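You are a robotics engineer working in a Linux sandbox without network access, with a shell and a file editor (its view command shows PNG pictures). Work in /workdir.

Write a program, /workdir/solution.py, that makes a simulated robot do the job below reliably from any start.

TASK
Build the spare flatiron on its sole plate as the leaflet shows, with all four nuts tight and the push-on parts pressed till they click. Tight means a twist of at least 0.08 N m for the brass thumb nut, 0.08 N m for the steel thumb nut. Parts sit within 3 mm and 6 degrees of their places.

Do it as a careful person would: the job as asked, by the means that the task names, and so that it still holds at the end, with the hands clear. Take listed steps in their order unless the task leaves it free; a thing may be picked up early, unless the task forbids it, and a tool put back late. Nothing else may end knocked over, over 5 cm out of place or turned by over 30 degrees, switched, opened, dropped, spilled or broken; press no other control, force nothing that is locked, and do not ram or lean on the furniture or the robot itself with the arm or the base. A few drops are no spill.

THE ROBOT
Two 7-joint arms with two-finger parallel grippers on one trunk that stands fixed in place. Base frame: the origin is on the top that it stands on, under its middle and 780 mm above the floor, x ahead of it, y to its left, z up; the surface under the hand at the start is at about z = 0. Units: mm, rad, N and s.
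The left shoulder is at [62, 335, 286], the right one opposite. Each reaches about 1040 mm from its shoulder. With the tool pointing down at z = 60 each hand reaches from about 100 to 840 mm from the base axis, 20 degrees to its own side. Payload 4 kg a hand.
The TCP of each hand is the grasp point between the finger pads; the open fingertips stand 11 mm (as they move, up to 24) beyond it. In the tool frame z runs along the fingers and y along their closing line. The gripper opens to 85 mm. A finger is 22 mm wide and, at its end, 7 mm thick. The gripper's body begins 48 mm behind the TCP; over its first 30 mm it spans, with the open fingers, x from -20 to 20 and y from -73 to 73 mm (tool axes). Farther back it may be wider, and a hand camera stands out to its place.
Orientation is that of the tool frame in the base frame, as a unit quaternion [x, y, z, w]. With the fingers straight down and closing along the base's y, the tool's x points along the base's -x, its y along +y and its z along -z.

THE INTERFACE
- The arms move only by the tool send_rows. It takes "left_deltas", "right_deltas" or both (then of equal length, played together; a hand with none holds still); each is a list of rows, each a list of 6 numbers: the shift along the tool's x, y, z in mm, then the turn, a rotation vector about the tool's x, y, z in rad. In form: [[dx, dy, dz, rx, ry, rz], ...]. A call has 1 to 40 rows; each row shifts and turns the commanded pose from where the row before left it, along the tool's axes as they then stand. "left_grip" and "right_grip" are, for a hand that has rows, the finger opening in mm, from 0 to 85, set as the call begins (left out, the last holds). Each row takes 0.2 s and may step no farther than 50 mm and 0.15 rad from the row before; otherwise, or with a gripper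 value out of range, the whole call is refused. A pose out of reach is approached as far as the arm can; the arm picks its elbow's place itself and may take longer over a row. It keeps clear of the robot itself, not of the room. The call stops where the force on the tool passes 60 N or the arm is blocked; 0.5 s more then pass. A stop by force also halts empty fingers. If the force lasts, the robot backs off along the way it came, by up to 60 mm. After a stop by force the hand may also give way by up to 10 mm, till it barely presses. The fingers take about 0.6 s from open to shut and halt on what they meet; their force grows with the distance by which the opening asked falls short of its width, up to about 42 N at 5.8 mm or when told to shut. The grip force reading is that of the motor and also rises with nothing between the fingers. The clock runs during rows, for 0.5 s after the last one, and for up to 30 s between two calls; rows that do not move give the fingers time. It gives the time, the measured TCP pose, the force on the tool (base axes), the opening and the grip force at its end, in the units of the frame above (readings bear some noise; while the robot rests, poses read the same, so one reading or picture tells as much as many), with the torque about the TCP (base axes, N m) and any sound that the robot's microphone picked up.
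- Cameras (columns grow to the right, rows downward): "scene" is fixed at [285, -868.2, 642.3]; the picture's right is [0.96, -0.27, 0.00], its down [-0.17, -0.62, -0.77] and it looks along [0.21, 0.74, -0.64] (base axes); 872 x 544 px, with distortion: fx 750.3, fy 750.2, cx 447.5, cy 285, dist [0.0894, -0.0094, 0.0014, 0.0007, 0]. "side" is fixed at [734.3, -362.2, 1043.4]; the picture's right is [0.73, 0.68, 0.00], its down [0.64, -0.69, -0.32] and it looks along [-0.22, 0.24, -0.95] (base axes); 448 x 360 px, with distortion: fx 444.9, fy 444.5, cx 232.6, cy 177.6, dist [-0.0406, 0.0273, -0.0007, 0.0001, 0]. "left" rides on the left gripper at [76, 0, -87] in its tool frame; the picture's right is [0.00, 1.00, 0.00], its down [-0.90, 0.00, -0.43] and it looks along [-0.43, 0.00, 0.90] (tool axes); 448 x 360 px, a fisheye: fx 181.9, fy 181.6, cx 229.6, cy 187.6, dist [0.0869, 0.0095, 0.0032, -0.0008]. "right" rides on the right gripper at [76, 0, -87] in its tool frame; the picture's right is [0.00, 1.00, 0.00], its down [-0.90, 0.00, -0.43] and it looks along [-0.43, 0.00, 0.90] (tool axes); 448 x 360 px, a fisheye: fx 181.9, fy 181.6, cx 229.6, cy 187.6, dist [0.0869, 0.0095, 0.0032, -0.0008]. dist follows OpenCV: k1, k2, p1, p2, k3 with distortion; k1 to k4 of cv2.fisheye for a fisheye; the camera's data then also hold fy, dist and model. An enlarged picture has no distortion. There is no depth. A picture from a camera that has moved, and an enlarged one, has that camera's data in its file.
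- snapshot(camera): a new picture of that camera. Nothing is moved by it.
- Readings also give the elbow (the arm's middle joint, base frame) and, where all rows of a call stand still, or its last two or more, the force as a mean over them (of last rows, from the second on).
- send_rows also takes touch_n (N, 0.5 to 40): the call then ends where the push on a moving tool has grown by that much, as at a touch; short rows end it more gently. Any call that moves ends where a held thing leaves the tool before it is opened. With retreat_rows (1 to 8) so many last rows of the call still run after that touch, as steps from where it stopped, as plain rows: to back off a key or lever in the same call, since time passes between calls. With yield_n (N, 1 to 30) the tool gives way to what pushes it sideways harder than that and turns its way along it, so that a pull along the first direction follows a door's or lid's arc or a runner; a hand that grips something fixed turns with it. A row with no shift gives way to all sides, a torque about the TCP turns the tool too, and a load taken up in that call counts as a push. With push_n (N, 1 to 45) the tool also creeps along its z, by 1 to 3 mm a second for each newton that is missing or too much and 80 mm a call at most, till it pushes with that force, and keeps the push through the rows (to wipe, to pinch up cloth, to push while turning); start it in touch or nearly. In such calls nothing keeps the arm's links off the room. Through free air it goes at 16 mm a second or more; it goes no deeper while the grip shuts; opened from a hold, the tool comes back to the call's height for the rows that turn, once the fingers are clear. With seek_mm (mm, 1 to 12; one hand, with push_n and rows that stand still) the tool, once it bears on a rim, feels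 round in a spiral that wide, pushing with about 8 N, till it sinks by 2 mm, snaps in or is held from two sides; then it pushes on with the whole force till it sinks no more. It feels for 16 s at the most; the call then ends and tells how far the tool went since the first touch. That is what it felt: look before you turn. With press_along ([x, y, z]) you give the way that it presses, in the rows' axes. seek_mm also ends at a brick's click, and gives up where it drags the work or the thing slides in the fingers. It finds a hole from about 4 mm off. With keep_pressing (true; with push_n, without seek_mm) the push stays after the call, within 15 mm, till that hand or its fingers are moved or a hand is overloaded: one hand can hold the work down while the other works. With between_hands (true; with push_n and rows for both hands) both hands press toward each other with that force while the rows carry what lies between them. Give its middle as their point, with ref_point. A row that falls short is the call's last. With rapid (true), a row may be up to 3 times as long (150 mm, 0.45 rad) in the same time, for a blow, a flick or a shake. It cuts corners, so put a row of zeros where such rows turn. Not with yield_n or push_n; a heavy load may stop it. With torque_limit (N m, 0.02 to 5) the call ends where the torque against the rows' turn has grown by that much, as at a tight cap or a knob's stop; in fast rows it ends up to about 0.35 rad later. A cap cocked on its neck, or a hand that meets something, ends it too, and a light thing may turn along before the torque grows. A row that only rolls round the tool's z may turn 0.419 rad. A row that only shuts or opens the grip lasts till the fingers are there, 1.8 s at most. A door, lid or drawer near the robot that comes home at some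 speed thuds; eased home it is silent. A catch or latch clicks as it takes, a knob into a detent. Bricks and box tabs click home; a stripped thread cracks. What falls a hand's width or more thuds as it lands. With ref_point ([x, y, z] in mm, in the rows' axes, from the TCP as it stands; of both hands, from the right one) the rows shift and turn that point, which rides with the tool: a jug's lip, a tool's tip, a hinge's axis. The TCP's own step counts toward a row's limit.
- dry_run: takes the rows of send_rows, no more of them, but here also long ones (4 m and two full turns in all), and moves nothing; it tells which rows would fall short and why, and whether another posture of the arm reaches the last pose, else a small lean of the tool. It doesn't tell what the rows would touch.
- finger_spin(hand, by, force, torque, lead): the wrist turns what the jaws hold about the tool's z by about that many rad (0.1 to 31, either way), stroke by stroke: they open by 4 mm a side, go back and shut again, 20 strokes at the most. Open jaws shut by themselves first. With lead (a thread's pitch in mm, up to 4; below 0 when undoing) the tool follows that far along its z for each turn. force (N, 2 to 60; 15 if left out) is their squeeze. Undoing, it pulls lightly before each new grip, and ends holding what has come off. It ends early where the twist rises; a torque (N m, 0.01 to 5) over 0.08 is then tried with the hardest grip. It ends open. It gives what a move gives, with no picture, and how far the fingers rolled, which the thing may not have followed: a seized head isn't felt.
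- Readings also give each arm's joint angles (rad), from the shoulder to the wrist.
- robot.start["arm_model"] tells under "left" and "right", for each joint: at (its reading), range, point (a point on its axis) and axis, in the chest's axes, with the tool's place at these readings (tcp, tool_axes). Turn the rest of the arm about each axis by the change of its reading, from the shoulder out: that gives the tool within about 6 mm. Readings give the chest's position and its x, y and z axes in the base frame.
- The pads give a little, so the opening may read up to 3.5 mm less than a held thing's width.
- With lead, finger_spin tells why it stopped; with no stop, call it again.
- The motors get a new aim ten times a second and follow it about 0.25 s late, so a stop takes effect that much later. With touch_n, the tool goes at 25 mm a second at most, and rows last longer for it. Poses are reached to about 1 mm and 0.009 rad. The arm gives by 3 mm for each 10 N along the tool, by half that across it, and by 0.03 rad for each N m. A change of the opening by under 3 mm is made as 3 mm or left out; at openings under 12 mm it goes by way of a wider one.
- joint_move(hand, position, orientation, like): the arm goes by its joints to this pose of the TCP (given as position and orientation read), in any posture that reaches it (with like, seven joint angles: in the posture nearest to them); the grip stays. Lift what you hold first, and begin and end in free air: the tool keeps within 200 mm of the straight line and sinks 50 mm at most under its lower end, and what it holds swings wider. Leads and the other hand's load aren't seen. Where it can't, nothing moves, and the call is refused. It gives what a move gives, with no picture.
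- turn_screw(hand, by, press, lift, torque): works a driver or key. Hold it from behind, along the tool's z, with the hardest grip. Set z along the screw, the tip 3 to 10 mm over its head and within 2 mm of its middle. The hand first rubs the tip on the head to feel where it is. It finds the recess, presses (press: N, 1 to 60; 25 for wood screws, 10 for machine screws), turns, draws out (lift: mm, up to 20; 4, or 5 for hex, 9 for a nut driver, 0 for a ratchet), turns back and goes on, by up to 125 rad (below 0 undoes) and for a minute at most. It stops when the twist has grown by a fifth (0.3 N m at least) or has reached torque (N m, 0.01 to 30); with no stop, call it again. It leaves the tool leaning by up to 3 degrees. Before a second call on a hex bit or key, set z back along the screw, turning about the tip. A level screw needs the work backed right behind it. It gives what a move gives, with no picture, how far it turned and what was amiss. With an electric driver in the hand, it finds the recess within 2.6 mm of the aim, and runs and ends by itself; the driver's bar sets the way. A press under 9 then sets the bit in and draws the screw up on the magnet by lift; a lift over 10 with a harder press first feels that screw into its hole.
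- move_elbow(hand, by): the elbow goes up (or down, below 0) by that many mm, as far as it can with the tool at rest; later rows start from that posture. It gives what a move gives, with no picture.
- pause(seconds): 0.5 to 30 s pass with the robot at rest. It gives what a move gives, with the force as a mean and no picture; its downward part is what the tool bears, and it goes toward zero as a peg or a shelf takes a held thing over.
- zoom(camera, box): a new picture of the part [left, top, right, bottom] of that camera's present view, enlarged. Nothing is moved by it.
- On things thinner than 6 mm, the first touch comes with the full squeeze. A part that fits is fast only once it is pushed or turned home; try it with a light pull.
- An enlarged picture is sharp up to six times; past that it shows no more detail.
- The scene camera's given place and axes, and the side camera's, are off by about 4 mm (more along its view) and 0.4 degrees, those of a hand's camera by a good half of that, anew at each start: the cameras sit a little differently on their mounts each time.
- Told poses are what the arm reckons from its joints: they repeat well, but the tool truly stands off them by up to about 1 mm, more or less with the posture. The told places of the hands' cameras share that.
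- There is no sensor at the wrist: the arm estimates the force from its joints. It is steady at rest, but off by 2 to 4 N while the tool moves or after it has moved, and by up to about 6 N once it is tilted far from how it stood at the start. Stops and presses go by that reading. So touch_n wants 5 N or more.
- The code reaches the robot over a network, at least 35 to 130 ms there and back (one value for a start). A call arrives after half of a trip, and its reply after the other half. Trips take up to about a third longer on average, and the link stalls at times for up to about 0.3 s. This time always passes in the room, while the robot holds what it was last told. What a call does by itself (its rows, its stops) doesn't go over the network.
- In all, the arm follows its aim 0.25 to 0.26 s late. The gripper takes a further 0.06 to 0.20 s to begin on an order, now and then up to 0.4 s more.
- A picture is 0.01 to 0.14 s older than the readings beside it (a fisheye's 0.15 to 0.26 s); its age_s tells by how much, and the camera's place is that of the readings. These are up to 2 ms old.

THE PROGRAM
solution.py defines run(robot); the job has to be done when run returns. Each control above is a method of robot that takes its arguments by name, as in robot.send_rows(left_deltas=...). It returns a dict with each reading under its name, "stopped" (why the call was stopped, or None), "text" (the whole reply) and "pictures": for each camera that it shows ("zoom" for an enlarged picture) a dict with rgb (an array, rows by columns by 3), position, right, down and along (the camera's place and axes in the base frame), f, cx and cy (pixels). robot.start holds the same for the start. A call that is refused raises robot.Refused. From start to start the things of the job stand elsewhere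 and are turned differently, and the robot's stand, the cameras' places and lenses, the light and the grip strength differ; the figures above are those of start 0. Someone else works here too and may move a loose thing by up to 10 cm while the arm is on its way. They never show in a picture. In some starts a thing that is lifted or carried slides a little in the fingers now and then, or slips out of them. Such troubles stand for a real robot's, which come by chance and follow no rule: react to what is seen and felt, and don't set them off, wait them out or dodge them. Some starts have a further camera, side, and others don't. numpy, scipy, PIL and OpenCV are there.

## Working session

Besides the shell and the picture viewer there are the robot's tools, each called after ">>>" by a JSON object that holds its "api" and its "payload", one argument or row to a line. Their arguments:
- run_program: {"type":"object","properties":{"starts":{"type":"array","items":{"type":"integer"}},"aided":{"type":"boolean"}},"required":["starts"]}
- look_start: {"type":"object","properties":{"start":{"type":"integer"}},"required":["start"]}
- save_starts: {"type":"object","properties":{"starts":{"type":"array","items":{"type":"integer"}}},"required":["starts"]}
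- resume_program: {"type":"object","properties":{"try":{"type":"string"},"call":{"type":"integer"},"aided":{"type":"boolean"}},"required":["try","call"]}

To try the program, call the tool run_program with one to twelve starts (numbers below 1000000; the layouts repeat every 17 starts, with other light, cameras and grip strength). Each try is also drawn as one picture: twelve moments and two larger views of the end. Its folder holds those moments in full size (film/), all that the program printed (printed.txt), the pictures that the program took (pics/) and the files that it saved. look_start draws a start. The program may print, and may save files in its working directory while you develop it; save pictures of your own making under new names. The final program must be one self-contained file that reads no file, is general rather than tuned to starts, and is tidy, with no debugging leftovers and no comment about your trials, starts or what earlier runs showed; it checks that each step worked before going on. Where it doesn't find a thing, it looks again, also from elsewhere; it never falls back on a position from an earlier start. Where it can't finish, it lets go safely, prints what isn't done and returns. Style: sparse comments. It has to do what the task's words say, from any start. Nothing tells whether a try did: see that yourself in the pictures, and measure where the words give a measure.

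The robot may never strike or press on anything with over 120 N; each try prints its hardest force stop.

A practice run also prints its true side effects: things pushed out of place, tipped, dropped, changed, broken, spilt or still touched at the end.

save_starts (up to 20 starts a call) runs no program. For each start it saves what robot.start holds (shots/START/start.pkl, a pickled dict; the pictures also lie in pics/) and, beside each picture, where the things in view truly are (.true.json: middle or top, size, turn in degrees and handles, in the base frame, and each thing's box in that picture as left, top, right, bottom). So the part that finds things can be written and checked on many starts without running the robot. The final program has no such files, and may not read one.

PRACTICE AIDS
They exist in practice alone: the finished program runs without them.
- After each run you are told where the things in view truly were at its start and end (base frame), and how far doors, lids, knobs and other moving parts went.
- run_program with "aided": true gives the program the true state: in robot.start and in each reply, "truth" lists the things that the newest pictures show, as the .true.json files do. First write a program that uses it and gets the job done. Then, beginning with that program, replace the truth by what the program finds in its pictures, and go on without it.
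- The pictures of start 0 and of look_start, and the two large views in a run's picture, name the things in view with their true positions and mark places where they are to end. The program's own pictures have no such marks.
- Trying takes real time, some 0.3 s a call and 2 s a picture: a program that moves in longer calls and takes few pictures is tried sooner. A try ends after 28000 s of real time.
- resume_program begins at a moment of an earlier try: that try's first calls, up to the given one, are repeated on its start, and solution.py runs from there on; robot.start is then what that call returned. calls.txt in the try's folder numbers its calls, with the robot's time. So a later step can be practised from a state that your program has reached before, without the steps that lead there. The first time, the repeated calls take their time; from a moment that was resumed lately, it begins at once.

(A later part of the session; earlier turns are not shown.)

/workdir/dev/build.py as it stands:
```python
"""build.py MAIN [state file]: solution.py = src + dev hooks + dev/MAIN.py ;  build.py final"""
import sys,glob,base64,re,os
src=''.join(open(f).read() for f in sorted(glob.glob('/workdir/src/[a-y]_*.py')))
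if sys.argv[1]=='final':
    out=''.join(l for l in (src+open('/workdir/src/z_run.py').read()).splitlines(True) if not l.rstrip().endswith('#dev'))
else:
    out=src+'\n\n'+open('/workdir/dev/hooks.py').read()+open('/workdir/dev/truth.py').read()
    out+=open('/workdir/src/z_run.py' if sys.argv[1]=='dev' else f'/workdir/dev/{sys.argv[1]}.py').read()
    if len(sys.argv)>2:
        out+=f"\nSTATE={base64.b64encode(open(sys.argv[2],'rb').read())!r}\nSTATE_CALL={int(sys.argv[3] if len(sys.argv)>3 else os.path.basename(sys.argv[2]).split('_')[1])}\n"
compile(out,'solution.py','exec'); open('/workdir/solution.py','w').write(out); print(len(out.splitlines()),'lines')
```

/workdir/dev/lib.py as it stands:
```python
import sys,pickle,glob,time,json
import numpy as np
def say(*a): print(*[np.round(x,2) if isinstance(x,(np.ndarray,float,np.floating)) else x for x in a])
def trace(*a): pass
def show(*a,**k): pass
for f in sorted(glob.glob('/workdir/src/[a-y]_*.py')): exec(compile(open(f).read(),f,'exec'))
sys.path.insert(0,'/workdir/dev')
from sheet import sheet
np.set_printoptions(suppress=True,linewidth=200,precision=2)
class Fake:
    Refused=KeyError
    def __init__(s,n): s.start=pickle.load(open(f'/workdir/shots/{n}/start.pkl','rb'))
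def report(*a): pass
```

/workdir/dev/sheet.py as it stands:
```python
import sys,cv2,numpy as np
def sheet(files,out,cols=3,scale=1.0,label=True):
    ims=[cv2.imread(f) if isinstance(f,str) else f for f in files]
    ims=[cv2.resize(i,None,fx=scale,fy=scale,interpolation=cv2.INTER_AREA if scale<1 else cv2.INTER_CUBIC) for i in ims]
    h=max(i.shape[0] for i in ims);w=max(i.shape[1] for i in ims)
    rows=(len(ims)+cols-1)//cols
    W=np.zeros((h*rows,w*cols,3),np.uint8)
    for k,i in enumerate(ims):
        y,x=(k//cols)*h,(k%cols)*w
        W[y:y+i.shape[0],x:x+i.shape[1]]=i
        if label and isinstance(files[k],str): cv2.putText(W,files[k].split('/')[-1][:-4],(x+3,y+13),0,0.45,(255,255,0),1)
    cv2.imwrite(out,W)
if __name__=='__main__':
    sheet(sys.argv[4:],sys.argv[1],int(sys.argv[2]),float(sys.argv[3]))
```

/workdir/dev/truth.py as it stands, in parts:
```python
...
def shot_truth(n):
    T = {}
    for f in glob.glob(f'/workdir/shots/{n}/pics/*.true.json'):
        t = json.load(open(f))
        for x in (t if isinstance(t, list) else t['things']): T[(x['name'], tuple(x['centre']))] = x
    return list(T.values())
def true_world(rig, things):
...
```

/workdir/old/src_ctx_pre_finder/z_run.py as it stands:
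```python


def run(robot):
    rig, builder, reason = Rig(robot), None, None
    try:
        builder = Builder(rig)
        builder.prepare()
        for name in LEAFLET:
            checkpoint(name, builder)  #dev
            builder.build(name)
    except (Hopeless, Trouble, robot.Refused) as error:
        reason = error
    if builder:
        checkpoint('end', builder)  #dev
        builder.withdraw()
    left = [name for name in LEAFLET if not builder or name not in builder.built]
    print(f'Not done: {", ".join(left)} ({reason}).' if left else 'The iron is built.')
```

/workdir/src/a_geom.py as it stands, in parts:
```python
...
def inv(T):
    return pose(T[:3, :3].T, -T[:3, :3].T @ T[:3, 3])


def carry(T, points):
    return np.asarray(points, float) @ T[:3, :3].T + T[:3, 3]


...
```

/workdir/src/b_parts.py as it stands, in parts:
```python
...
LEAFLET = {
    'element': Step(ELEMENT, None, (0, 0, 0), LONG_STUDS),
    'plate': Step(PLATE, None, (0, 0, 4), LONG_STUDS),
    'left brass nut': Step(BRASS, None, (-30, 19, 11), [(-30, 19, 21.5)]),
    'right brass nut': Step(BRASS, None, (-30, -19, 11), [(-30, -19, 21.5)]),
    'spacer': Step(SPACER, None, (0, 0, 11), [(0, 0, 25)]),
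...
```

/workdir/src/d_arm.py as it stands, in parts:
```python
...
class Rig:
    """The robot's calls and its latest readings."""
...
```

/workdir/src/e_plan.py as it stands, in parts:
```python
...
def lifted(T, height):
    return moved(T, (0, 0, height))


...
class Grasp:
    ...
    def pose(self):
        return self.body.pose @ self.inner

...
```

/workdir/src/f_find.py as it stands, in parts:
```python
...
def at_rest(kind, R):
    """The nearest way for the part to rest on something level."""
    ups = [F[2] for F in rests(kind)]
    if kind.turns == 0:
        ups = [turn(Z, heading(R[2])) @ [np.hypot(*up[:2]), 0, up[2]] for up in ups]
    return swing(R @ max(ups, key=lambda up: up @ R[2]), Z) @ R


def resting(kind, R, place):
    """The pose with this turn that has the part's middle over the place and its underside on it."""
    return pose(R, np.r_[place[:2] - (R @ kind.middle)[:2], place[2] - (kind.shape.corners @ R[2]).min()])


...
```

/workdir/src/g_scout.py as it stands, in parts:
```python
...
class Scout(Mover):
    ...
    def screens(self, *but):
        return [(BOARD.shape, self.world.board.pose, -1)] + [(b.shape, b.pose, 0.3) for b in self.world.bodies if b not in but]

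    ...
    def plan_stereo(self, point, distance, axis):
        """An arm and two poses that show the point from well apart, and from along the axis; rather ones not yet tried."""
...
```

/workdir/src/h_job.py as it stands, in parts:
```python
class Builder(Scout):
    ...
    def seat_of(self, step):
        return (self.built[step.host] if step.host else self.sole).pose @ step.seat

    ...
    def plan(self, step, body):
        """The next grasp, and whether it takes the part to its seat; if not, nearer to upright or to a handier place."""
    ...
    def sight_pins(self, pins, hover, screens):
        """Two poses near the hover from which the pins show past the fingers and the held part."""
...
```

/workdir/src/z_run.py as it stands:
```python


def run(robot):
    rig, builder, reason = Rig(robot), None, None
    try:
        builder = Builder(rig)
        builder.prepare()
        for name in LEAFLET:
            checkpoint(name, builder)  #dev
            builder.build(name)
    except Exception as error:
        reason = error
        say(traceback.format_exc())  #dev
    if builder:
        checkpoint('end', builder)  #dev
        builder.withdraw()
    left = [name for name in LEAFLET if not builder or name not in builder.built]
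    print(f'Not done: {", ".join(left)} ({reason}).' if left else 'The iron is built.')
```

```bash
cd /workdir && cat dev/x5.py dev/hooks.py dev/truth.py && cat dev/t_plan.py
```

```text
def run(robot):
    B = resumed(robot)
    if B is None:
        DEV['seen'] = robot.start.get('truth') or []
        B = Builder(Rig(robot)); B.prepare()
    fails = 0
    for name in list(LEAFLET):
        if name in B.built: continue
        checkpoint(name, B)
        try: B.build(name)
        except Exception as e:
            say('FAILED', name, traceback.format_exc()); print('FAILED', name, repr(e)[:80]); fails += 1
            if fails > 1: break
            try: B.withdraw()
            except Exception: break
    checkpoint('end', B)
    show('end', B.stereo(carry(B.sole.pose, (0, 0, 90)), 110, 170), [])
    B.withdraw()
    print(len(B.built), 'built')
import pickle, time, json, glob, io, base64, traceback
np.set_printoptions(suppress=True, linewidth=220, precision=2)
DEV = dict(calls=0, t=0.0, t0=time.time(), views=0, log=open('log.txt', 'a'), truth={})
def say(*a):
    print(f"[{DEV['calls']} {DEV['t']:.0f}s]", *[np.round(x, 2) if isinstance(x, (np.ndarray, float, np.floating)) else x for x in a], file=DEV['log'], flush=True)
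def trace(name, args, reply):
    DEV['calls'] += 1
    DEV['t'] = reply.get('time_s', DEV['t'])
    if reply.get('truth'): DEV['seen'] = [t for t in DEV.get('seen', []) if all(t['name'] != u['name'] or 'nut' in t['name'] and np.linalg.norm(np.subtract(t['centre'], u['centre'])) > 8 for u in reply['truth'])] + reply['truth']
    for t in reply.get('truth') or []: DEV['truth'].setdefault(t['name'], []).append((DEV['calls'], t['centre'], t['yaw'], t['tilt']))
    short = {k: (f'{len(v)} rows' if 'deltas' in k else v) for k, v in args.items()}
    known = ('left_', 'right_', 'chest', 'time_s', 'text', 'pictures', 'truth', 'stopped')
    extra = {k: v for k, v in reply.items() if not k.startswith(known) and 'joints allow' not in k and 'of its own' not in k}
    side = args.get('hand') or args.get('camera') or ('left' if 'left_deltas' in args else 'right')
    with open('trace.txt', 'a') as f:
        print(DEV['calls'], f"{DEV['t']:.1f} real {time.time() - DEV['t0']:.0f} cpu {time.process_time():.0f}", name, short, '->', reply.get('stopped'),
              *[reply.get(f'{side}_{k}') for k in ('position', 'contact_force', 'width', 'joint angles', 'elbow')], extra, file=f)
    if name in ('finger_spin',) or 'push_n' in args or reply.get('stopped') and 'as much as was' not in reply['stopped'] or 'sound' in reply['text'] or any(w in reply['text'] for w in ('click', 'leant', 'out of reach', 'heard', 'thud')):
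        say('   reply', name, short, '|', (reply.get('stopped') or '')[:90], '|', ' ; '.join(l for l in reply['text'].split('\n') if not l.startswith(known) and 'joints allow' not in l))
class Keep(pickle.Pickler):
    def persistent_id(self, o):
        return self.table.get(id(o))
def dev_table(robot):
    g, t = globals(), {'robot': robot}
    for n, o in list(g.items()):
        if isinstance(o, type) and o.__module__ == Kind.__module__: t[n] = o
        if isinstance(o, Kind):
            t[n] = o; t[n + '.shape'] = o.shape
            for i, h in enumerate(o.holds): t[f'{n}.{i}'] = h
    return t
def dump(o, robot=None):
    b = io.BytesIO(); p = Keep(b); p.table = {id(v): k for k, v in dev_table(robot).items() if v is not None}; p.dump(o)
    return b.getvalue()
def load(f, robot=None):
    t = dev_table(robot); u = pickle.Unpickler(f); u.persistent_load = lambda k: t[k]
    return u.load()
def show(tag, views, bodies, screens=(), hints=()):
    names = {id(o): n for n, o in globals().items() if isinstance(o, Kind)}
    shapes = {id(o.shape): n for n, o in globals().items() if isinstance(o, Kind)}
    def scr(L): return [(shapes.get(id(s), 'fingers'), T, m) for s, T, m in L]
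    rec = dict(tag=tag, call=DEV['calls'], truth=DEV.get('seen'), hints=[(names[id(b.kind)], b.pose) for b in hints], bodies=[(names[id(b.kind)], T) for b, T in bodies if id(b.kind) in names], screens=scr(screens), views=[
        dict(png=cv2.imencode('.png', v.rgb)[1], f=v.f, fy=v.fy, cx=v.cx, cy=v.cy, dist=v.dist, model='fisheye' if v.fisheye else '', camera=v.camera, tool=getattr(v, 'tool', None), subject=getattr(v, 'subject', None), gains=getattr(v, 'gains', None),
             width=getattr(v, 'width', 85), side=getattr(v, 'side', ''), screens=scr(v.screens)) for v in views])
    with open('views.pkl', 'ab') as f: pickle.dump(rec, f)
    say(f"   views #{DEV['views']} {tag}"); DEV['views'] += 1
def checkpoint(tag, builder):
    now, builder.rig.now = builder.rig.now, {k: v for k, v in builder.rig.now.items() if k != 'pictures'}
    open(f"state_{DEV['calls']:04d}_{tag.replace(' ', '_')}.pkl", 'wb').write(dump(builder, builder.rig.robot))
    builder.rig.now = now
    say('=====', tag, f"real {time.time() - DEV['t0']:.0f} cpu {time.process_time():.0f}")
def resumed(robot):
    if not globals().get('STATE'): return None
    b = load(io.BytesIO(base64.b64decode(STATE)), robot); DEV['calls'] = STATE_CALL
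    b.rig.now = {**b.rig.now, **robot.start}
    for arm in b.rig.arms: arm.follow()
    return b
def report(tag, found, leads, views, screens, hints=()):
    line = ''
    for b in found:
        ts = [t for t in DEV.get('seen', []) if true_kind(t) is b.kind]
        t = min(ts, key=lambda t: np.linalg.norm(t['centre'] - b.middle)) if ts else None
        d = np.linalg.norm(t['centre'] - b.middle) if t else 0
        line += f" {b.kind.name.replace(' ', '_')}:{b.score * 100:.0f}/t{np.degrees(b.tilt):.0f}" + (f"!FAR{d:.0f}" if d > 3 else f"!T{t['tilt']}" if t and min(abs(np.degrees(b.tilt) - t['tilt']), abs(180 - np.degrees(b.tilt) - t['tilt'])) > 8 else '')
    say(tag, len(views), line, '| leads', *[f"{b.kind.name.split()[-1 if 'nut' not in b.kind.name else 0]}:{b.score * 100:.0f}" for b in leads if len(views) < 3 or b.kind not in [f.kind for f in found]], f'cpu {time.process_time():.0f}')
    search.options = []
    show(tag, views, [(b, b.pose) for b in found], screens, hints)
def nut_truth(B, arm, body, last):
    if last and DEV.get('seen'):
        arm.look(body.middle, 20)
        t = min(DEV['seen'], key=lambda t: np.linalg.norm(t['centre'] - body.middle))
        say('  nut truth', t['centre'][2], t['yaw'])
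TRUE_KINDS = {'element': ELEMENT, 'plate': PLATE, 'spacer': SPACER, 'thermostat': THERMOSTAT, 'block': BLOCK, 'cover': COVER,
              'deck': DECK, 'spindle': SPINDLE, 'fuse': FUSE, 'knob': KNOB, 'handle': HANDLE, 'bulb': BULB, 'lens': CAP, 'guard': SLEEVE}
def true_kind(t):
    w = t['name'].split()
    return (BRASS if w[0] == 'brass' else STEEL) if w[-1] == 'nut' else TRUE_KINDS.get(w[-1])
def true_poses(t):
    k = true_kind(t)
    out = []
    for sign in ((1, -1) if t['tilt'] > 3 else (1,)):
        R = turn(Z, rad(t['yaw'])) @ turn(X, sign * rad(t['tilt']))
        out.append(pose(R, np.array(t['centre']) - R @ k.middle))
    return k, out
def shot_truth(n):
    T = {}
    for f in glob.glob(f'/workdir/shots/{n}/pics/*.true.json'):
        t = json.load(open(f))
        for x in (t if isinstance(t, list) else t['things']): T[(x['name'], tuple(x['centre']))] = x
    return list(T.values())
def true_world(rig, things):
    el = [t for t in things if 'element' in t['name']][0]
    o = np.array(el['centre']) - [244, -152, 18]; o[2] = 0
    I = pose(turn(Z, rad(45)), np.array([477, -25, 16]) + o)
    world = World(rig.arms, I @ inv(SOLE_PLACE))
    sole, jig = Body(SOLE, I), Body(JIG, world.board.pose)
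    world.bodies = [sole, jig]
    for t in things:
        k, Ts = true_poses(t)
        if 3 < t['tilt'] < 60:
            p = carry(inv(world.board.pose), t['centre']); a = int(np.argmax(np.abs(p[:2]) - BOARD_HALF))
            out = world.board.pose[:3, a] * np.sign(p[a]); R = turn(np.cross(Z, out), rad(t['tilt'])) @ turn(Z, rad(t['yaw']))
            Ts = [pose(R, np.array(t['centre']) - R @ k.middle)]
        b = Body(k, Ts[-1]); b.guesses = Ts; world.bodies.append(b)
    if things and [t for t in things if t['centre'] == [749, -26, 22]]:
        R = swing(Z, turn(Z, rad(-2.2)) @ [8.9, 26, 0]); world.bodies.append(Body(CAP, pose(R, (790.1, 144.9, 18.5))))
        R = swing(Z, [34.4, -12, 0]); world.bodies.append(Body(SLEEVE, pose(R, (791.5, 98.6, 17))))
        h = [b for b in world.bodies if b.kind is HANDLE][0]; h.pose = h.guesses[0]
    B = Builder(rig); B.world, B.sole, B.fixed = world, sole, [sole, jig]
    return B
exec(open('/workdir/dev/lib.py').read()); exec(open('/workdir/dev/truth.py').read())
say=lambda *a:None
for n in map(int,sys.argv[1:]):
    rig=Rig(Fake(n)); B=true_world(rig,shot_truth(n))
    try:
        for k,T in pickle.load(open(f'/tmp/found{n}.pkl','rb')):
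            if k in('CAP','SLEEVE') and n: B.world.bodies.append(Body(globals()[k],T))
    except FileNotFoundError: pass
    for name,step in LEAFLET.items():
        bs=[b for b in B.loose if b.kind is step.kind]
        if not bs: continue
        body=bs[0]; line=f'  {name:16s}'; plain=True
        for k in range(4):
            t=time.time()
            try: g,direct=B.plan(step,body)
            except Trouble: line+=' NO GRASP'; plain=False; break
            G=g.goal@g.inner; dt=time.time()-t; plain&=direct and angle(G[:3,2],-Z)<.1
            line+=f" | {'seat' if direct else 'move'} {g.arm.side[0]} w{g.hold.width:.0f} {np.degrees(angle(g.pose[:3,2],-Z)):.0f}->{np.degrees(angle(G[:3,2],-Z)):.0f} m{g.merit:.1f}"+(f" lean{np.degrees(g.goal[2,2] and angle(g.goal[:3,2],Z)):.0f} drop{carry(g.goal,body.shape.corners)[:,2].min()-9:.1f}" if not direct else '')+(f' {dt:.0f}s' if dt>5 else '')
            B.active=g.arm; g.arm.aim=G
            if direct: break
            body.pose=resting(body.kind,at_rest(body.kind,g.goal[:3,:3]),np.r_[carry(g.goal,body.kind.middle)[:2],9])
        body.pose=B.seat_of(step); B.built[name]=body; B.fixed.append(body)
        a,T=B.over(body,50,20); a2,T2=B.over(body,0,0)
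        c=B.world.clearance(T[None],gripper_balls(50,50))[0],B.world.clearance(T2[None],gripper_balls(0,0),[body])[0]
        if not plain and ('move' in line or 'NO' in line or len(sys.argv)<3): print(n,line)
```

```bash
cd /workdir && cat src/d_arm.py src/e_plan.py
```

```text
PITCH = np.arctan2(0.4307, 0.9025)
MOUNT = pose(np.array([Y, [-np.cos(PITCH), 0, -np.sin(PITCH)], [-np.sin(PITCH), 0, np.cos(PITCH)]]).T, (75.7, 0, -86.8))
PAD_HALF, PAD_THICK, PAD_LENGTH = 11.0, 6.6, 37.5
SWIVELS = rad(np.arange(-60, 61, 15))


class Trouble(Exception):
    """Something went wrong that a fresh look and another try may mend."""


class NoWay(Trouble):
    """The arm cannot get to a pose."""


class Hopeless(Exception):
    """The job cannot go on."""


def tip(width):
    """How far the fingertips stand beyond the TCP at this opening."""
    return 11 + np.sqrt(57.27 ** 2 - (width / 2 - 5.78) ** 2) - np.sqrt(57.27 ** 2 - 36.72 ** 2)


@lru_cache(None)
def pads(width):
    """The pads' edges, as the hand's camera sees them."""
    a, r, half = np.linspace(0, np.pi / 2, 5), 4.7, 10.92
    corner = np.c_[half - r + r * np.cos(a), r * np.sin(a) - r]
    outline = np.vstack([[[-half, -PAD_LENGTH], [half, -PAD_LENGTH]], corner, corner[::-1] * [-1, 1]])
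    at, inner = pose(turn(X, np.pi / 2), (0, 0, tip(width))), width / 2 + 0.15
    shape = Shape(0.7).prism(outline, -inner - 6.55, -inner, at=at).prism(outline, inner, inner + 6.55, at=at)
    y, z = np.abs(shape.edges[:, 1]), shape.edges[:, 2] - tip(width)
    shape.edges = shape.edges[(z > -30) & ((y < inner + 6.4) | (z > -7))]
    return shape


@lru_cache(None)
def finger_screen(width):
    shape, end = Shape(50), tip(width)
    for side in (1, -1):
        shape.prism(oblong(11, 3.3, 0.1, 1) + [0, side * (width / 2 + 3.3)], end - 38, end)
        shape.prism(oblong(7.5, 4, 0.1, 1) + [0, side * (width / 2 + 10)], end - 38, end - 6)
        shape.prism(oblong(17, 16, 0.1, 1) + [0, side * (width / 2 + 16)], -80, end - 37)
    return shape.prism(oblong(20, 35, 0.1, 1), -85, -47)


@lru_cache(None)
def gripper_balls(width, shut):
    """Balls (x, y, z, r) that fill the hand at an opening, with the fingers as long as they get at `shut`."""
    h, end = width / 2, tip(width)
    balls = [(x, h + y, tip(shut) - z, 0) for x in np.linspace(-PAD_HALF, PAD_HALF, 5) for y in (0, PAD_THICK)
             for z in (0, 5, 11, 19, 28, 37)]
    balls += [(x, h + 11, end - z, 2.7) for x in (-5, 0, 5) for z in (8.5, 16, 24, 32)]
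    heel, pivot = np.array([h + 25.7, end - 51]), np.array([30.6, -83.1])
    knuckle = pivot + 0.556 * turn(Z, rad(-56))[:2, :2] @ (heel - pivot)
    toe, root = np.array([h + 7.8, end - 44.7]), np.array([12.7, -76.6])
    for side in (1, -1):
        balls += [(side * 7, *(heel + t * (knuckle - heel)), 7) for t in (0, 0.33, 0.66, 1)]
        balls += [(side * x, *(toe + t * (root - toe)), 6.5) for t, x in ((0, 8.5), (0.2, 9), (0.4, 13), (0.7, 13))]
        balls += [(side * 4, *(toe + heel) / 2, 7)]
    balls += [(0, 18, -60, 12), (0, 22, -85, 20), (62, 25, -150, 28)]
    balls += [(x, -y, z, r) for x, y, z, r in balls]
    balls += [(0, 0, -60, 12), (-44, 0, -94, 19), (-44, 0, -108, 19), (81, 0, -98, 22), (0, 0, -130, 42)]
    return np.array(balls + [(0, 0, z, 46) for z in range(-170, -320, -35)])


def zyz(R, bend):
    """Angles about z, y and z that make up R; bend picks the sign of the middle one."""
    return (np.arctan2(bend * R[..., 1, 2], bend * R[..., 0, 2]), bend * np.arccos(np.clip(R[..., 2, 2], -1, 1)),
            np.arctan2(bend * R[..., 2, 1], -bend * R[..., 2, 0]))


class Rig:
    """The robot's calls and its latest readings."""

    def __init__(self, robot):
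        self.robot, self.now, self.clicks = robot, robot.start, 0
        self.arms = [Arm(self, side) for side in ('right', 'left')]

    def call(self, name, **args):
        reply = getattr(self.robot, name)(**args)
        trace(name, args, reply)  #dev
        if 'left_position' in reply:
            self.now = reply
        self.clicks += any(word in str(reply.get('heard')) for word in ('snap', 'click'))
        return reply


class Arm:
    def __init__(self, rig, side):
        self.rig, self.side = rig, side
        start, model = rig.now, rig.now['arm_model'][side]
        joints = np.array(model['point'])
        self.chest = np.array(start['chest axes']).T
        self.shoulder = start['chest position'] + self.chest @ [*joints[0, :2], joints[1, 2]]
        links = np.diff([*joints[1::2], model['tcp']], axis=0)
        self.upper, self.fore, self.hand = np.linalg.norm(links, axis=1)
        self.senses = np.ones(7)
        self.senses[::2] = np.sign(np.sum(np.array(model['axis'])[::2] * [Z, *links], 1))
        self.limits = np.array(model['range'])
        self.aim, self.mount, self.lens = self.pose, MOUNT, start['pictures'][side]

    def reading(self, name):
        return np.array(self.rig.now[f'{self.side}_{name}'])

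    @property
    def pose(self):
        return pose(Rotation.from_quat(self.reading('orientation')).as_matrix(), self.reading('position'))

    @property
    def width(self):
        return float(self.reading('width'))

    def solve(self, poses, swivels=SWIVELS):
        """For each pose, swivel and wrist bend: joint angles, their room to the limits, and the elbow and wrist."""
        R = (self.chest.T @ poses[:, :3, :3])[:, None]
        wrist = ((poses[:, :3, 3] - self.shoulder) @ self.chest)[:, None] - self.hand * R[..., 2]
        d = np.linalg.norm(wrist, axis=-1, keepdims=True)
        line = wrist / d
        across = unit(np.cross(Z, line))
        along = np.minimum((self.upper ** 2 - self.fore ** 2 + d * d) / (2 * d), self.upper - 0.01)
        s = np.asarray(swivels)[..., None]
        elbow = along * line + np.sqrt(self.upper ** 2 - along ** 2) * (np.cos(s) * np.cross(line, across) + np.sin(s) * across)
        u, f = unit(elbow), unit(wrist - elbow)
        n = unit(np.cross(u, f))
        upper, fore = (np.stack([np.cross(n, v), n, v], -1) for v in (u, f))
        a1, a2, a3 = zyz(upper, np.where(upper[..., 2, 0] < 0, 1, -1))
        a4 = np.arccos(np.clip(np.sum(u * f, -1), -1, 1))
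        rest = np.swapaxes(fore, -1, -2) @ R @ turn(Z, np.pi)
        q = np.concatenate([np.stack([a1, a2, a3, a4, a5, a6, a7], -1) * self.senses
                            for a5, a6, a7 in (zyz(rest, 1), zyz(rest, -1))], 1)
        room = np.minimum(q - self.limits[:, 0], self.limits[:, 1] - q).min(-1)
        room = np.minimum(room, np.tile(a4, 2) - 0.2)
        room = np.where(d[..., 0] < self.upper + self.fore, room, -1)
        elbow, wrist = (np.tile(np.broadcast_to(v, u.shape), (1, 2, 1)) @ self.chest.T + self.shoulder for v in (elbow, wrist))
        return q, room, elbow, wrist

    def rows(self, poses, step):
        rows, A = [], self.aim
        for B in poses:
            w, d = rotvec(A[:3, :3].T @ B[:3, :3]), B[:3, 3] - A[:3, 3]
            n = max(1, int(np.ceil(max(np.linalg.norm(d) / step, np.linalg.norm(w) / 0.145) - 1e-6)))
            rows += [[*map(float, d @ A[:3, :3] @ turn(w * i / n) / n), *map(float, w / n)] for i in range(n)]
            A = B
        return rows

    def can_follow(self, poses):
        """Whether the arm, as it stands, can go along these poses."""
        rows, A = [], self.aim
        for B in thinned(np.array(poses), 14):
            rows.append([*map(float, (B[:3, 3] - A[:3, 3]) @ A[:3, :3]), *map(float, rotvec(A[:3, :3].T @ B[:3, :3]))])
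            A = B
        return 'short' not in self.rig.call('dry_run', **{f'{self.side}_deltas': rows})['text']

    def move(self, *poses, grip=None, step=45.0, still=0, loaded=False, **options):
        rows = self.rows(poses, step) + [[0.0] * 6] * still
        if grip is not None:
            options[f'{self.side}_grip'] = float(np.clip(grip, 0, 85))
        pieces = int(np.ceil(len(rows) / 40))
        for k in range(pieces):
            piece = rows[k * len(rows) // pieces:(k + 1) * len(rows) // pieces]
            reply = self.rig.call('send_rows', **{f'{self.side}_deltas': piece}, **options)
            if reply['stopped']:
                break
        self.aim = poses[-1] if poses else self.aim
        if reply['stopped'] or not loaded:
            self.follow(reply['stopped'] or 'push_n' in options)
        return reply

    def follow(self, lost=False):
        """Keep the reckoning of the commanded pose in step with the readings."""
        now = self.pose
        distance, twist = apart(self.aim, now)
        share = 1 if lost or distance > 2 or twist > 0.03 else 0.3
        self.aim = moved(self.aim, share * (now - self.aim)[:3, 3], share * rotvec(now[:3, :3] @ self.aim[:3, :3].T))

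    def grip(self, width):
        return self.move(grip=width, still=1)

    def press(self, forces):
        """Pushes down with each force in turn, steering the side load to nothing, till something clicks."""
        rest, zero = self.aim, self.reading('contact_force')
        load, give, clicks = np.zeros(3), 0.33, self.rig.clicks
        slant = -0.14 * unit((rest[:3, 3] - self.shoulder) * [1, 1, 0]) - Z
        for force in forces:
            depth = np.clip((force - load[2]) * give, 0, 8)
            reply = self.move(moved(self.aim, depth * slant + load * [0.12, 0.12, 0]), step=1.5, still=2, loaded=True)
            load = self.reading('contact_force') - zero
            say('  press', force, load, (self.aim - rest)[:3, 3], (self.pose - rest)[:3, 3], self.width)  #dev
            if self.rig.clicks > clicks or reply['stopped'] or self.pose[2, 3] < rest[2, 3] - 12:
                break
            if load[2] > 8:
                give = np.clip((self.aim - self.pose)[2, 3] / -load[2], 0.15, 0.55)
        self.move(pose(rest[:3, :3], np.r_[rest[:2, 3], self.pose[2, 3]]), step=4, still=1)

    def roll(self, start, by, rate, grip):
        """From the start pose, turns the hand about its own axis once the fingers have moved; gives how far."""
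        n = int(np.ceil(abs(by) / rate))
        rows = [[0.0] * 6] + self.rows([start], 5) + [[0.0] * 5 + [float(by / n)]] * n
        reply = self.rig.call('send_rows', **{f'{self.side}_deltas': rows, f'{self.side}_grip': float(grip)})
        self.aim = start @ pose(turn(Z, by))
        self.follow(reply['stopped'])
        if reply['stopped']:
            raise Trouble(reply['stopped'])
        return by + wrap(rotvec(start[:3, :3].T @ self.pose[:3, :3])[2] - by)

    def raise_elbow(self, height):
        sag = height - self.reading('elbow')[2]
        if sag > 30:
            self.rig.call('move_elbow', hand=self.side, by=float(sag))
            self.follow()

    def swing_to(self, T, like):
        """Goes by the joints, in a posture like the given one or else in any; tells whether it got there."""
        place = dict(position=T[:3, 3].tolist(), orientation=Rotation.from_matrix(T[:3, :3]).as_quat().tolist())
        for posture in (dict(like=like.tolist()), {}):
            try:
                self.rig.call('joint_move', hand=self.side, **place, **posture)
            except self.rig.robot.Refused as error:
                say('REFUSED', self.side, self.reading('position'), self.reading('joint angles'), T[:3, 3], posture and like, error)  #dev
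                continue
            self.aim = T
            self.follow()
            return apart(T, self.pose)[0] < 10
        return False

    def look(self, point, radius):
        """An enlarged picture of what lies round the point, or None if it is out of view."""
        lens = View(self.lens, self.pose @ self.mount)
        middle, half = lens.project(point), max(radius / lens.grain(point), 16)
        if not lens.inside(middle, 8) or angle(point - lens.eye, lens.camera[:3, 2]) > 1.05:
            return None
        box = np.clip(np.r_[middle - half, middle + half], 0, np.tile(lens.rgb.shape[1::-1], 2))
        picture = self.rig.call('zoom', camera=self.side, box=[int(round(b)) for b in box])['pictures']['zoom']
        tool = pose(Rotation.from_matrix((told_camera(picture) @ inv(MOUNT))[:3, :3]).as_matrix(), self.reading('position'))
        view = View(picture, tool @ self.mount, [(finger_screen(round(self.width)), tool, 0.6)])
        view.tool, view.subject = tool, point
        view.width, view.side = self.width, self.side  #dev
        return view

    def calibrate(self):
        """Finds where the camera sits on the hand, from pictures of the fingers."""
        shots = []
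        for width in (85, 55, 25):
            self.move(grip=width, still=5)
            for side in (1, -1):
                view = self.look(carry(self.pose, [0, side * (width / 2 + 3), tip(width) - 12]), 24)
                view.screens = []
                shots.append((view, pads(width)))
        gone = np.zeros(6)
        for reach in (4, 3, 2.5, 2, 1.5, 1, 0.7, 0.5, 0.4, 0.3):
            mount = moved(MOUNT, gone[:3], gone[3:])
            found = []
            for view, shape in shots:
                view.camera = mount
                found.append(edge_gaps(shape, np.eye(4), [view], reach, ()))
            points, normals, gaps, weight, worth = map(np.concatenate, zip(*found))
            J = -np.c_[normals, np.cross(points - mount[:3, 3], normals)]
            prior, d = 1 / np.r_[[5.0] * 3, [0.004 if reach < 1.2 else 1e-4] * 3] ** 2, np.zeros(6)
            for _ in range(4):
                w = weight * worth / (1 + ((gaps - J @ d) / (reach / 3)) ** 2)
                d = np.linalg.solve(J.T @ (J * w[:, None]) + np.diag(prior), J.T @ (w * gaps) - prior * gone)
            gone += d
        self.mount = moved(MOUNT, gone[:3], gone[3:])
        say('calibration', self.side, gone[:3], np.degrees(gone[3:]), weight.mean())  #dev
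        return weight.mean() > 0.3


PITCHES = rad(np.array([0, 12, -12, 23, -23, 33, -33, 39, -39, 45, -45, 51, -51, 56, -56]))
HEADINGS = rad(np.arange(0, 360, 15))
SLACK, GAP = 10, 1.0


def lifted(T, height):
    return moved(T, (0, 0, height))


def backed(T, distance):
    return T @ shift(0, 0, -distance)


def between(A, B, long_way, step):
    """Poses from A to B with the hand's lean and heading changing evenly."""
    leans = [swing(-Z, T[:3, 2]) for T in (A, B)]
    a, b = (heading(S.T @ T[:3, 0]) for S, T in zip(leans, (A, B)))
    d = wrap(b - a)
    d -= long_way * np.copysign(2 * np.pi, d)
    u, v = map(rotvec, leans)
    n = int(max(np.linalg.norm((B - A)[:3, 3]) / step, (abs(d) + np.linalg.norm(v - u)) / 0.135)) + 1
    return np.array([pose(turn(u + t * (v - u)) @ downward(a + t * d), (A + t * (B - A))[:3, 3])
                     for t in np.linspace(0, 1, n + 1)])


def arch(heights):
    """The lowest concave line over these heights."""
    out, k = np.array(heights, float), np.arange(len(heights))
    for i in k:
        for j in k[i + 2:]:
            out[i:j] = np.maximum(out[i:j], np.interp(k[i:j], [i, j], [heights[i], heights[j]]))
    return out


def leaning(kind, R, way):
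    """Which way is up, in the part's axes, as a hand that points this way lets it go to end turned to R.

    A small part that is stood up may still lean toward a slanted hand, since it drops upright by itself.
    """
    most = 0 if kind.large or R[2, 2] < 0.9 else np.arctan2(kind.size[:2].min(), kind.size[2]) / 2
    return turn(unit(np.cross(way, R[2])), np.clip(angle(-way, R[2]) - 0.5, 0, most)) @ R[2]


class Grasp:
    def __init__(self, body, hold, T, merit):
        self.body, self.hold, self.merit = body, hold, merit
        self.inner = inv(body.pose) @ T
        self.opening = min(hold.width + SLACK, 85)
        self.arm = self.goal = None

    @property
    def spin(self):
        """The turn about a round part's axis that makes like grasps on it the same."""
        if self.body.kind.turns:
            return np.eye(4)
        way = self.inner[:3, 2]
        return pose(turn(Z, -heading(way if np.hypot(*way[:2]) > 0.02 else self.inner[:3, 1])))

    @property
    def pose(self):
        return self.body.pose @ self.inner

    @property
    def tips(self):
        """The corners of the fingertips, in the part's frame."""
        width = self.hold.width
        return carry(self.inner, [(x, y * width / 2, tip(width)) for x in (PAD_HALF, -PAD_HALF) for y in (1, -1)])


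class World:
    """The board, all that is known to stand on or round it, and the ways between."""

    def __init__(self, arms, T):
        self.arms, self.board, self.bodies, self.shunned = arms, Body(BOARD, T), [], []
        hx, hy = BOARD_HALF + [5, 10]
        behind = Shape(500).loft([ring(oblong(260, 150, 1, 1) + [0, hy + 175], -9),
                                  ring(oblong(260, 90, 1, 1) + [0, hy + 235], 310)])
        behind.prism(oblong(150, hy + 200, 1, 1) + [hx + 220, 200], -9, 110)
        behind.prism(oblong(200, 150, 1, 1) + [hx - 50, hy + 220], -9, 110)
        self.behind = Body(Kind('surroundings', behind, []), T)
        post = Kind('arm base', Shape(500).lathe([(58, 0), (58, 340)], n=12), [])
        self.posts = [Body(post, shift(*arm.shoulder[:2], 0)) for arm in arms]

    @property
    def floors(self):
        """The heights of the table, the board and the rests on it."""
        return self.board.pose[2, 3] + np.array([-BOARD_THICKNESS, 0, SOLE_THICKNESS])

    def floor(self, points, margin=1.2):
        local = carry(inv(self.board.pose), points)
        top = self.board.pose[2, 3]
        return np.where((np.abs(local[..., :2]) < BOARD_HALF + margin).all(-1), top, top - BOARD_THICKNESS)

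    def clearance(self, poses, balls, skip=(), cap=8.0, bodies=None):
        """For each pose, how far the balls that ride with it stay from everything."""
        points = carry_all(poses, balls[:, :3]) if balls.ndim == 2 else balls[..., :3]
        radii = np.broadcast_to(balls[..., 3], points.shape[:2])
        gaps = np.full(radii.shape, float(cap))
        for body in [self.board, self.behind, *self.posts, *self.bodies] if bodies is None else bodies:
            if body in skip:
                continue
            if body is self.board:
                gaps = np.minimum(gaps, points[..., 2] - radii - body.pose[2, 3] + BOARD_THICKNESS)
            corners = carry(body.pose, body.shape.corners)
            near = points[..., 2] - radii < corners[:, 2].max() + cap
            for k in (0, 1):
                near &= (points[..., k] + radii > corners[:, k].min() - cap) & (points[..., k] - radii < corners[:, k].max() + cap)
            if near.any():
                gaps[near] = np.minimum(gaps[near], body.shape.distance(carry(inv(body.pose), points[near])) - radii[near])
        return gaps.min(1)

    def postures(self, arm, poses):
        """The best joint angles for each pose, and their merit (below 0: none will do)."""
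        q, room, elbow, wrist = arm.solve(poses)
        merit = np.minimum(room, 0.55) + 0.45 - 0.22 * np.abs(np.tile(SWIVELS, 2)) - 0.12 * (q[..., 5] < 0)
        merit -= np.maximum(0, 0.3 - np.abs(q[..., 5]))
        good = room > 0.09
        links = [wrist[good] + t * (elbow - wrist)[good] for t in (0.2, 0.45, 0.7, 1)] + [(elbow[good] + arm.shoulder) / 2]
        balls = np.concatenate([np.stack(links, 1), np.full((good.sum(), 5, 1), 65.0)], -1)
        good[good] = (self.clearance(None, balls, bodies=[self.behind]) > 0) & (balls[..., 2].min(1) > 170)
        merit = np.where(good, np.maximum(merit, 0.01), -1)
        i, k = np.arange(len(poses)), merit.argmax(1)
        return q[i, k], merit[i, k], elbow[i, k]

    def shunning(self, arm, poses, reach):
        """For each pose, the penalty for being like ones that were tried before."""
        penalty = np.zeros(len(poses))
        for other, T, weight in self.shunned:
            alike = (np.linalg.norm((poses - T)[:, :3, 3], axis=1) < reach) & (np.sum(poses[:, :3, :3] * T[:3, :3], (1, 2)) > 2.75)
            penalty += weight * alike * (other is arm)
        return penalty

    def perch(self, arm, T):
        """T, shifted level toward or from the shoulder as far as it takes to be well within reach."""
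        inward = unit((arm.shoulder - T[:3, 3]) * [1, 1, 0])
        poses = np.array([moved(T, d * inward) for d in (0, 40, -40, 80, -80, 120, -120, 170, -170, 220)])
        return poses[np.minimum(self.postures(arm, poses)[1], 0.6).argmax()]

    def route(self, arm, goal, balls, skip, step):
        """Paths from the hand to the goal, as low as is safe, the likelier first."""
        options = []
        for long_way in (0, 1):
            path = between(arm.aim, goal, long_way, step)
            room = arm.solve(path, SWIVELS[3:6])[1]
            room = room[:, :3] if arm.reading('joint angles')[5] > 0 else room[:, 3:]
            q7 = arm.solve(path, [0.0])[0][:, 0, 6]
            jumps = np.abs(np.diff(q7)).max() > 2
            options.append((jumps + (room.max(1).min() < 0.05) + 0.5 * long_way, path))
        for _, path in sorted(options, key=lambda o: o[0]):
            raises = np.r_[0:100:10, 100:260:25]
            grid = np.array([lifted(T, h) for T in path for h in raises])
            low = (carry_all(grid, balls[:, :3])[..., 2] - balls[:, 3]).min(1) < self.floors[1] + 26
            tight = (low | (self.clearance(grid, balls, skip, 15) < 14)).reshape(len(path), -1)
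            need = np.where(tight, np.r_[raises[1:], raises[-1]], 0).max(1)
            need = np.maximum(need, np.maximum(np.r_[need[1:], 0], np.r_[0, need[:-1]]))
            over = [lifted(T, h) for T, h in zip(path, arch(need))]
            yield over[:1] * (2 if need[0] else 0) + over[1:] + ([over[-1], goal] if need[-1] else [])

    def grasps(self, body, wanted, shallow):
        """Ways to pinch the body. For the way the hand points, wanted(hold, way) gives the way that will be up
        when it is let go (both in the part's axes), or None; shallow weighs against fingertips below the part then."""
        R, found = body.pose[:3, :3], []
        for hold in body.kind.holds:
            if hold.line is None:
                level = unit(np.cross(Z, R[:, 2])) if body.tilt > 0.05 else unit(np.cross(R[:, 2], X))
                lines = [turn(R[:, 2], a) @ level for a in HEADINGS]
            else:
                lines = [R @ hold.line, -R @ hold.line]
            for line in lines:
                if abs(line[2]) > 0.55:
                    continue
                down = unit(line * line[2] - Z)
                ways = [turn(line, a) @ down for a in PITCHES]
                if abs(line @ R[:, 2]) < 0.01 and body.tilt < 0.7:
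                    ways = [-R[:, 2]] + [w for w in ways if angle(w, -R[:, 2]) > 0.05]
                for way in ways:
                    up = wanted(hold, way @ R)
                    if up is not None:
                        found += self.pad_places(body, hold, np.c_[np.cross(line, way), line, way], up, shallow)
        return found

    def pad_places(self, body, hold, R, up, shallow):
        """For a hand turned to R, the best depth at each offset along the pads' width."""
        middle = carry(body.pose, hold.middle)
        x, _, z = ((carry(body.pose, hold.patch) - middle) @ R).T
        s, e = np.meshgrid(np.arange(-12, 12.1, 2), np.arange(-2, 14.1, 0.5), indexing='ij')
        inside = (np.abs(x - s[..., None]) < PAD_HALF - 0.4) & (z < e[..., None] - 0.2)
        n = np.maximum(inside.sum(-1), 1)
        mx, mz = inside @ x / n, inside @ z / n
        cover = np.sqrt(12 * np.maximum(inside @ (x * x + z * z) / n - mx * mx - mz * mz, 0))
        bite = np.minimum(e - mz, PAD_HALF - np.abs(mx - s))
        ends = [(a, side * (hold.width / 2 + b), 0) for a in (-PAD_HALF, 0, PAD_HALF) for side in (1, -1)
                for b in (0, SLACK / 2, SLACK / 2 + PAD_THICK)]
        ends = middle + (np.stack([s, 0 * s, e], -1)[..., None, :] + ends) @ R.T
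        sink = (body.shape.corners @ up).min() - (carry(inv(body.pose), ends) @ up).min(-1)
        good = (ends[..., 2] - self.floor(ends) > GAP).all(-1) & (cover > 3.5) & (bite > 1.1)
        merit = np.minimum(cover, 16) / 4 + np.minimum(bite, 5) / 1.5 - np.abs(s) / 15 - e / 50
        merit = np.where(good, merit - shallow * np.maximum(sink + GAP, 0), -99)
        return [Grasp(body, hold, pose(R, middle + R @ [s[i, j], 0, e[i, j] - tip(hold.width)]), merit[i, j])
                for i, j in enumerate(merit.argmax(1)) if merit[i, j] > 0]

    def rate(self, arm, poses, grasp, skip=(), lift=0.0):
        """The merit of standing at each pose with the fingers parted (-99: not possible)."""
        merit = self.postures(arm, poses)[1]
        good = merit > 0
        above = np.array([lifted(T, lift) if lift else backed(T, 45) for T in poses[good]]).reshape(-1, 4, 4)
        merit[good] = np.minimum(merit[good], self.postures(arm, above)[1])
        good = merit > 0
        balls = gripper_balls(grasp.opening, grasp.hold.width)
        free = np.zeros(len(poses))
        ground = self.clearance(poses[good], balls, bodies=[self.board])
        body = self.clearance(poses[good], balls[balls[:, 3] > 5], bodies=[self.board]) - 2
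        free[good] = np.min([self.clearance(poses[good], balls, [self.board, *skip], 5), body, np.where(ground > 0.5, 5, 0)], 0)
        return np.where(good & (free > 0.6), 4 * merit + 2 * np.sqrt(np.maximum(free, 0)), -99)

    def best_goal(self, arm, grasp, goals, lift):
        """The merit of the best pose among goals(grasp), and that pose."""
        places, bonus = goals(grasp)
        merits = self.rate(arm, places @ grasp.inner, grasp, [grasp.body], lift) + bonus
        return merits.max(), places[merits.argmax()]

    def choose(self, grasps, goals, active, lift):
        """The best of the grasps, with an arm and a goal; goals(grasp) gives poses of the part and their bonus."""
        options = []
        for arm in self.arms:
            for hold in dict.fromkeys(g.hold for g in grasps):
                same = [g for g in grasps if g.hold is hold]
                poses = np.array([g.pose for g in same])
                for g, T, merit in zip(same, poses, self.rate(arm, poses, same[0]) - self.shunning(arm, poses, 25)):
                    if merit > -50:
                        ease = (arm is active) * (1.2 - 0.35 * apart(arm.aim, T)[1]) - 1.2 * angle(T[:3, 2], -Z)
                        ease += 2.5 * (arm is self.arms[0])
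                        options.append((g.merit + merit + ease, arm, g))
        best, seen = (-50, None), {}
        for merit, arm, g in sorted(options, key=lambda o: -o[0]):
            if merit + 8.5 < best[0] or len(seen) > 200:
                break
            key = arm.side, ((g.spin @ g.inner).round(2) + 0.0).tobytes()
            if key not in seen:
                worth, goal = self.best_goal(arm, g, goals, lift)
                seen[key] = worth, goal @ inv(g.spin)
            if merit + seen[key][0] > best[0]:
                best = merit + seen[key][0], (g, arm, seen[key][1] @ g.spin)
        if best[1] is None:
            return None
        g, g.arm, g.goal = best[1]
        return g
```

```bash
cd /workdir && export OMP_NUM_THREADS=1 OPENBLAS_NUM_THREADS=1 && cat dev/lib.py && cat > dev/t_smoke.py <<'EOF'
exec(open('/workdir/dev/lib.py').read()); exec(open('/workdir/dev/truth.py').read())
np.set_printoptions(suppress=True, linewidth=220, precision=2)
say=lambda *a:print('     ',*a)
for n in map(int,sys.argv[1:]):
    rig=Rig(Fake(n)); B=true_world(rig,shot_truth(n))
    for name,step in LEAFLET.items():
        bs=[b for b in B.loose if b.kind is step.kind]
        if not bs: continue
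        body=bs[0]
        t=time.time(); m,arm,poses=B.plan_stereo(body.middle,97,body.pose[:3,2]*bool(body.kind.socket and abs(body.pose[2,2])<.7))
        print(name,'stereo',round(m,1),arm.side,f'{time.time()-t:.1f}s')
        for k in range(4):
            g,direct=B.plan(step,body)
            B.active=g.arm; g.arm.aim=g.goal@g.inner
            if direct: break
            body.pose=resting(body.kind,at_rest(body.kind,g.goal[:3,:3]),np.r_[carry(g.goal,body.kind.middle)[:2],9])
        B.held=g
        spin = pose((inv(B.seat_of(step)) @ g.goal)[:3, :3])
        host = B.built[step.host] if step.host else B.sole
        hover = lifted(B.seat_of(step) @ spin, step.rise + 12) @ g.inner
        t=time.time(); B.sight_pins(carry(host.pose, step.pins - [0, 0, 4]),hover,B.screens(host,body))
        B.held=None
        body.pose=B.seat_of(step); B.built[name]=body; B.fixed.append(body)
EOF
timeout 500 python3 dev/t_smoke.py 2 > /tmp/a.txt 2>&1 & (cd /workdir; export OMP_NUM_THREADS=1; timeout 550 python3 dev/t_plan.py 1 2 3 5 6 7 8 9 > /tmp/b.txt 2>&1); wait; cat /tmp/a.txt; cat /tmp/b.txt
```

```text
import sys,pickle,glob,time,json
import numpy as np
def say(*a): print(*[np.round(x,2) if isinstance(x,(np.ndarray,float,np.floating)) else x for x in a])
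def trace(*a): pass
def show(*a,**k): pass
for f in sorted(glob.glob('/workdir/src/[a-y]_*.py')): exec(compile(open(f).read(),f,'exec'))
sys.path.insert(0,'/workdir/dev')
from sheet import sheet
np.set_printoptions(suppress=True,linewidth=200,precision=2)
class Fake:
    Refused=KeyError
    def __init__(s,n): s.start=pickle.load(open(f'/workdir/shots/{n}/start.pkl','rb'))
def report(*a): pass
      board 0.7418129750844594 [468. -16.   9.] 45.0
element stereo 5.1 right 0.1s
      sight [array([-64.,  64., -20.]), array([-64., -64., -45.])] [0.97 1.  ] 44.11933741221242 18
plate stereo 5.6 left 0.1s
      sight [array([-64.,  64., -20.]), array([-64., -64., -45.])] [0.97 1.  ] 44.11933741221242 18
left brass nut stereo 5.6 right 0.1s
      sight [array([ 0., 38.,  0.]), array([-38., -38.,   0.])] [1. 1.] 33.560199012104775 16
right brass nut stereo 11.2 right 0.1s
      sight [array([ 0., 38.,  0.]), array([-38., -38.,   0.])] [1. 1.] 33.56019901210477 13
spacer stereo 6.1 right 0.1s
      sight [array([ 0., 37.,  0.]), array([-37., -37.,   0.])] [1. 1.] 32.40768459822689 16
thermostat stereo 6.3 right 0.1s
      sight [array([ 0., 40.,  0.]), array([-40., -40.,   0.])] [0.83 0.83] 34.92550747108679 18
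spindle stereo 5.6 right 0.1s
      sight [array([-11.,  36., -50.]), array([-11., -36., -50.])] [1. 1.] 21.34137990747311 15
block stereo 5.3 right 0.1s
      sight [array([ 0., 55.,  0.]), array([-55.,  -0.,   0.])] [0.94 1.  ] 29.401753789538013 12
fuse stereo 5.5 left 0.1s
      sight [array([-0., 36.,  0.]), array([-36., -36., -20.])] [1. 1.] 30.77037991773177 18
cover stereo 4.2 right 0.1s
      sight [array([-84.,  84.,   0.]), array([-84., -84.,   0.])] [1. 1.] 56.87994821597268 18
deck stereo 5.4 right 0.1s
      sight [array([-66.,  66.,   0.]), array([-66., -66.,   0.])] [1. 1.] 54.4545098999865 18
front steel nut stereo 5.5 left 0.1s
      sight [array([ 0., 39.,  0.]), array([-39., -39.,   0.])] [1. 1.] 34.03469885450854 18
rear steel nut stereo 10.3 right 0.1s
      sight [array([ 0., 39.,  0.]), array([-39., -39.,   0.])] [1. 1.] 34.03469885450854 18
knob stereo 6.2 right 0.1s
      sight [array([ 0., 51.,  0.]), array([  0., -51.,   0.])] [1. 1.] 38.17496283433199 18
handle stereo 5.6 right 0.1s
      sight [array([-45.,  45.,   0.]), array([-45., -45.,   0.])] [0.33 0.33] 28.25862038035376 18
bulb stereo 6.4 right 0.1s
      sight [array([ 0., 36.,  0.]), array([  0., -36.,   0.])] [1. 1.] 34.27457631903056 18
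1   thermostat       | move r w38 0->0 m6.3 lean0 drop0.0 | seat r w18 0->0 m6.3
1   handle           | move r w26 39->52 m5.7 lean0 drop0.7 | seat r w24 0->0 m7.3
2   right brass nut  | move r w16 33->29 m2.5 lean28 drop2.5 | seat r w16 0->0 m4.9
2   rear steel nut   | move r w17 33->29 m4.0 lean28 drop0.6 | seat r w17 0->0 m5.7
2   handle           | move r w20 23->23 m7.3 lean91 drop0.0 | move r w26 39->52 m4.4 lean0 drop0.0 | seat r w24 0->0 m7.3
3   front steel nut  | move r w17 12->12 m5.3 lean0 drop0.0 | seat r w17 0->0 m5.7
3   handle           | move r w26 39->52 m4.4 lean0 drop0.0 | seat r w24 0->0 m7.3
5   left brass nut   | move r w16 39->29 m3.6 lean10 drop0.0 | seat r w16 0->0 m4.9
5   block            | move r w16 46->36 m6.9 lean20 drop0.0 | seat r w42 0->0 m7.3
5   handle           | move r w26 39->52 m5.7 lean0 drop0.7 | seat r w24 0->0 m7.3
5   sleeve           | move r w16 0->0 m6.8 lean96 drop0.0 | seat r w16 12->84 m4.3
6   right brass nut  | move r w16 12->12 m4.2 lean0 drop0.0 | seat r w16 0->0 m4.9
6   thermostat       | move r w18 39->36 m7.0 lean23 drop0.0 | seat r w18 0->0 m6.3
6   fuse             | move r w12 23->47 m2.7 lean20 drop0.8 | seat r w12 0->0 m6.2
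6   handle           | move r w26 39->52 m5.7 lean0 drop0.7 | seat r w24 0->0 m7.3
6   bulb             | move r w12 12->12 m4.5 lean90 drop0.0 | seat r w12 0->90 m4.5
7   block            | move r w16 23->23 m4.4 lean90 drop0.0 | move r w16 23->47 m7.3 lean20 drop0.0 | seat r w42 0->0 m7.3
7   fuse             | move r w12 39->31 m3.0 lean20 drop0.6 | seat r w12 0->0 m6.2
7   rear steel nut   | move r w17 12->50 m4.7 lean28 drop0.0 | seat r w17 0->0 m5.7
7   handle           | move r w26 39->52 m5.7 lean0 drop0.7 | seat r w24 0->0 m7.3
7   bulb             | move r w12 0->0 m5.8 lean90 drop0.0 | seat r w12 0->90 m4.5
7   sleeve           | move r w16 0->0 m6.8 lean96 drop0.0 | seat r w16 12->84 m4.3
8   thermostat       | move r w18 23->23 m5.4 lean0 drop0.0 | seat r w18 0->0 m6.3
8   handle           | move r w26 45->45 m7.0 lean91 drop0.0 | move r w26 39->52 m4.4 lean0 drop0.0 | seat r w24 0->0 m7.3
8   sleeve           | move r w16 15->0 m4.9 lean96 drop0.0 | seat r w16 12->84 m4.3
9   spindle          | move r w12 33->33 m3.5 lean90 drop0.0 | seat r w12 12->78 m4.5
9   handle           | move r w26 39->52 m4.4 lean0 drop0.0 | seat r w24 0->0 m7.3
```

```bash
cd /workdir && python3 dev/build.py x5 && du -sh runs && df -h /workdir | tail -1
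```

```text
2354 lines
2.4G	runs
/dev/vda        252G  4.9G   77G   6% /
```

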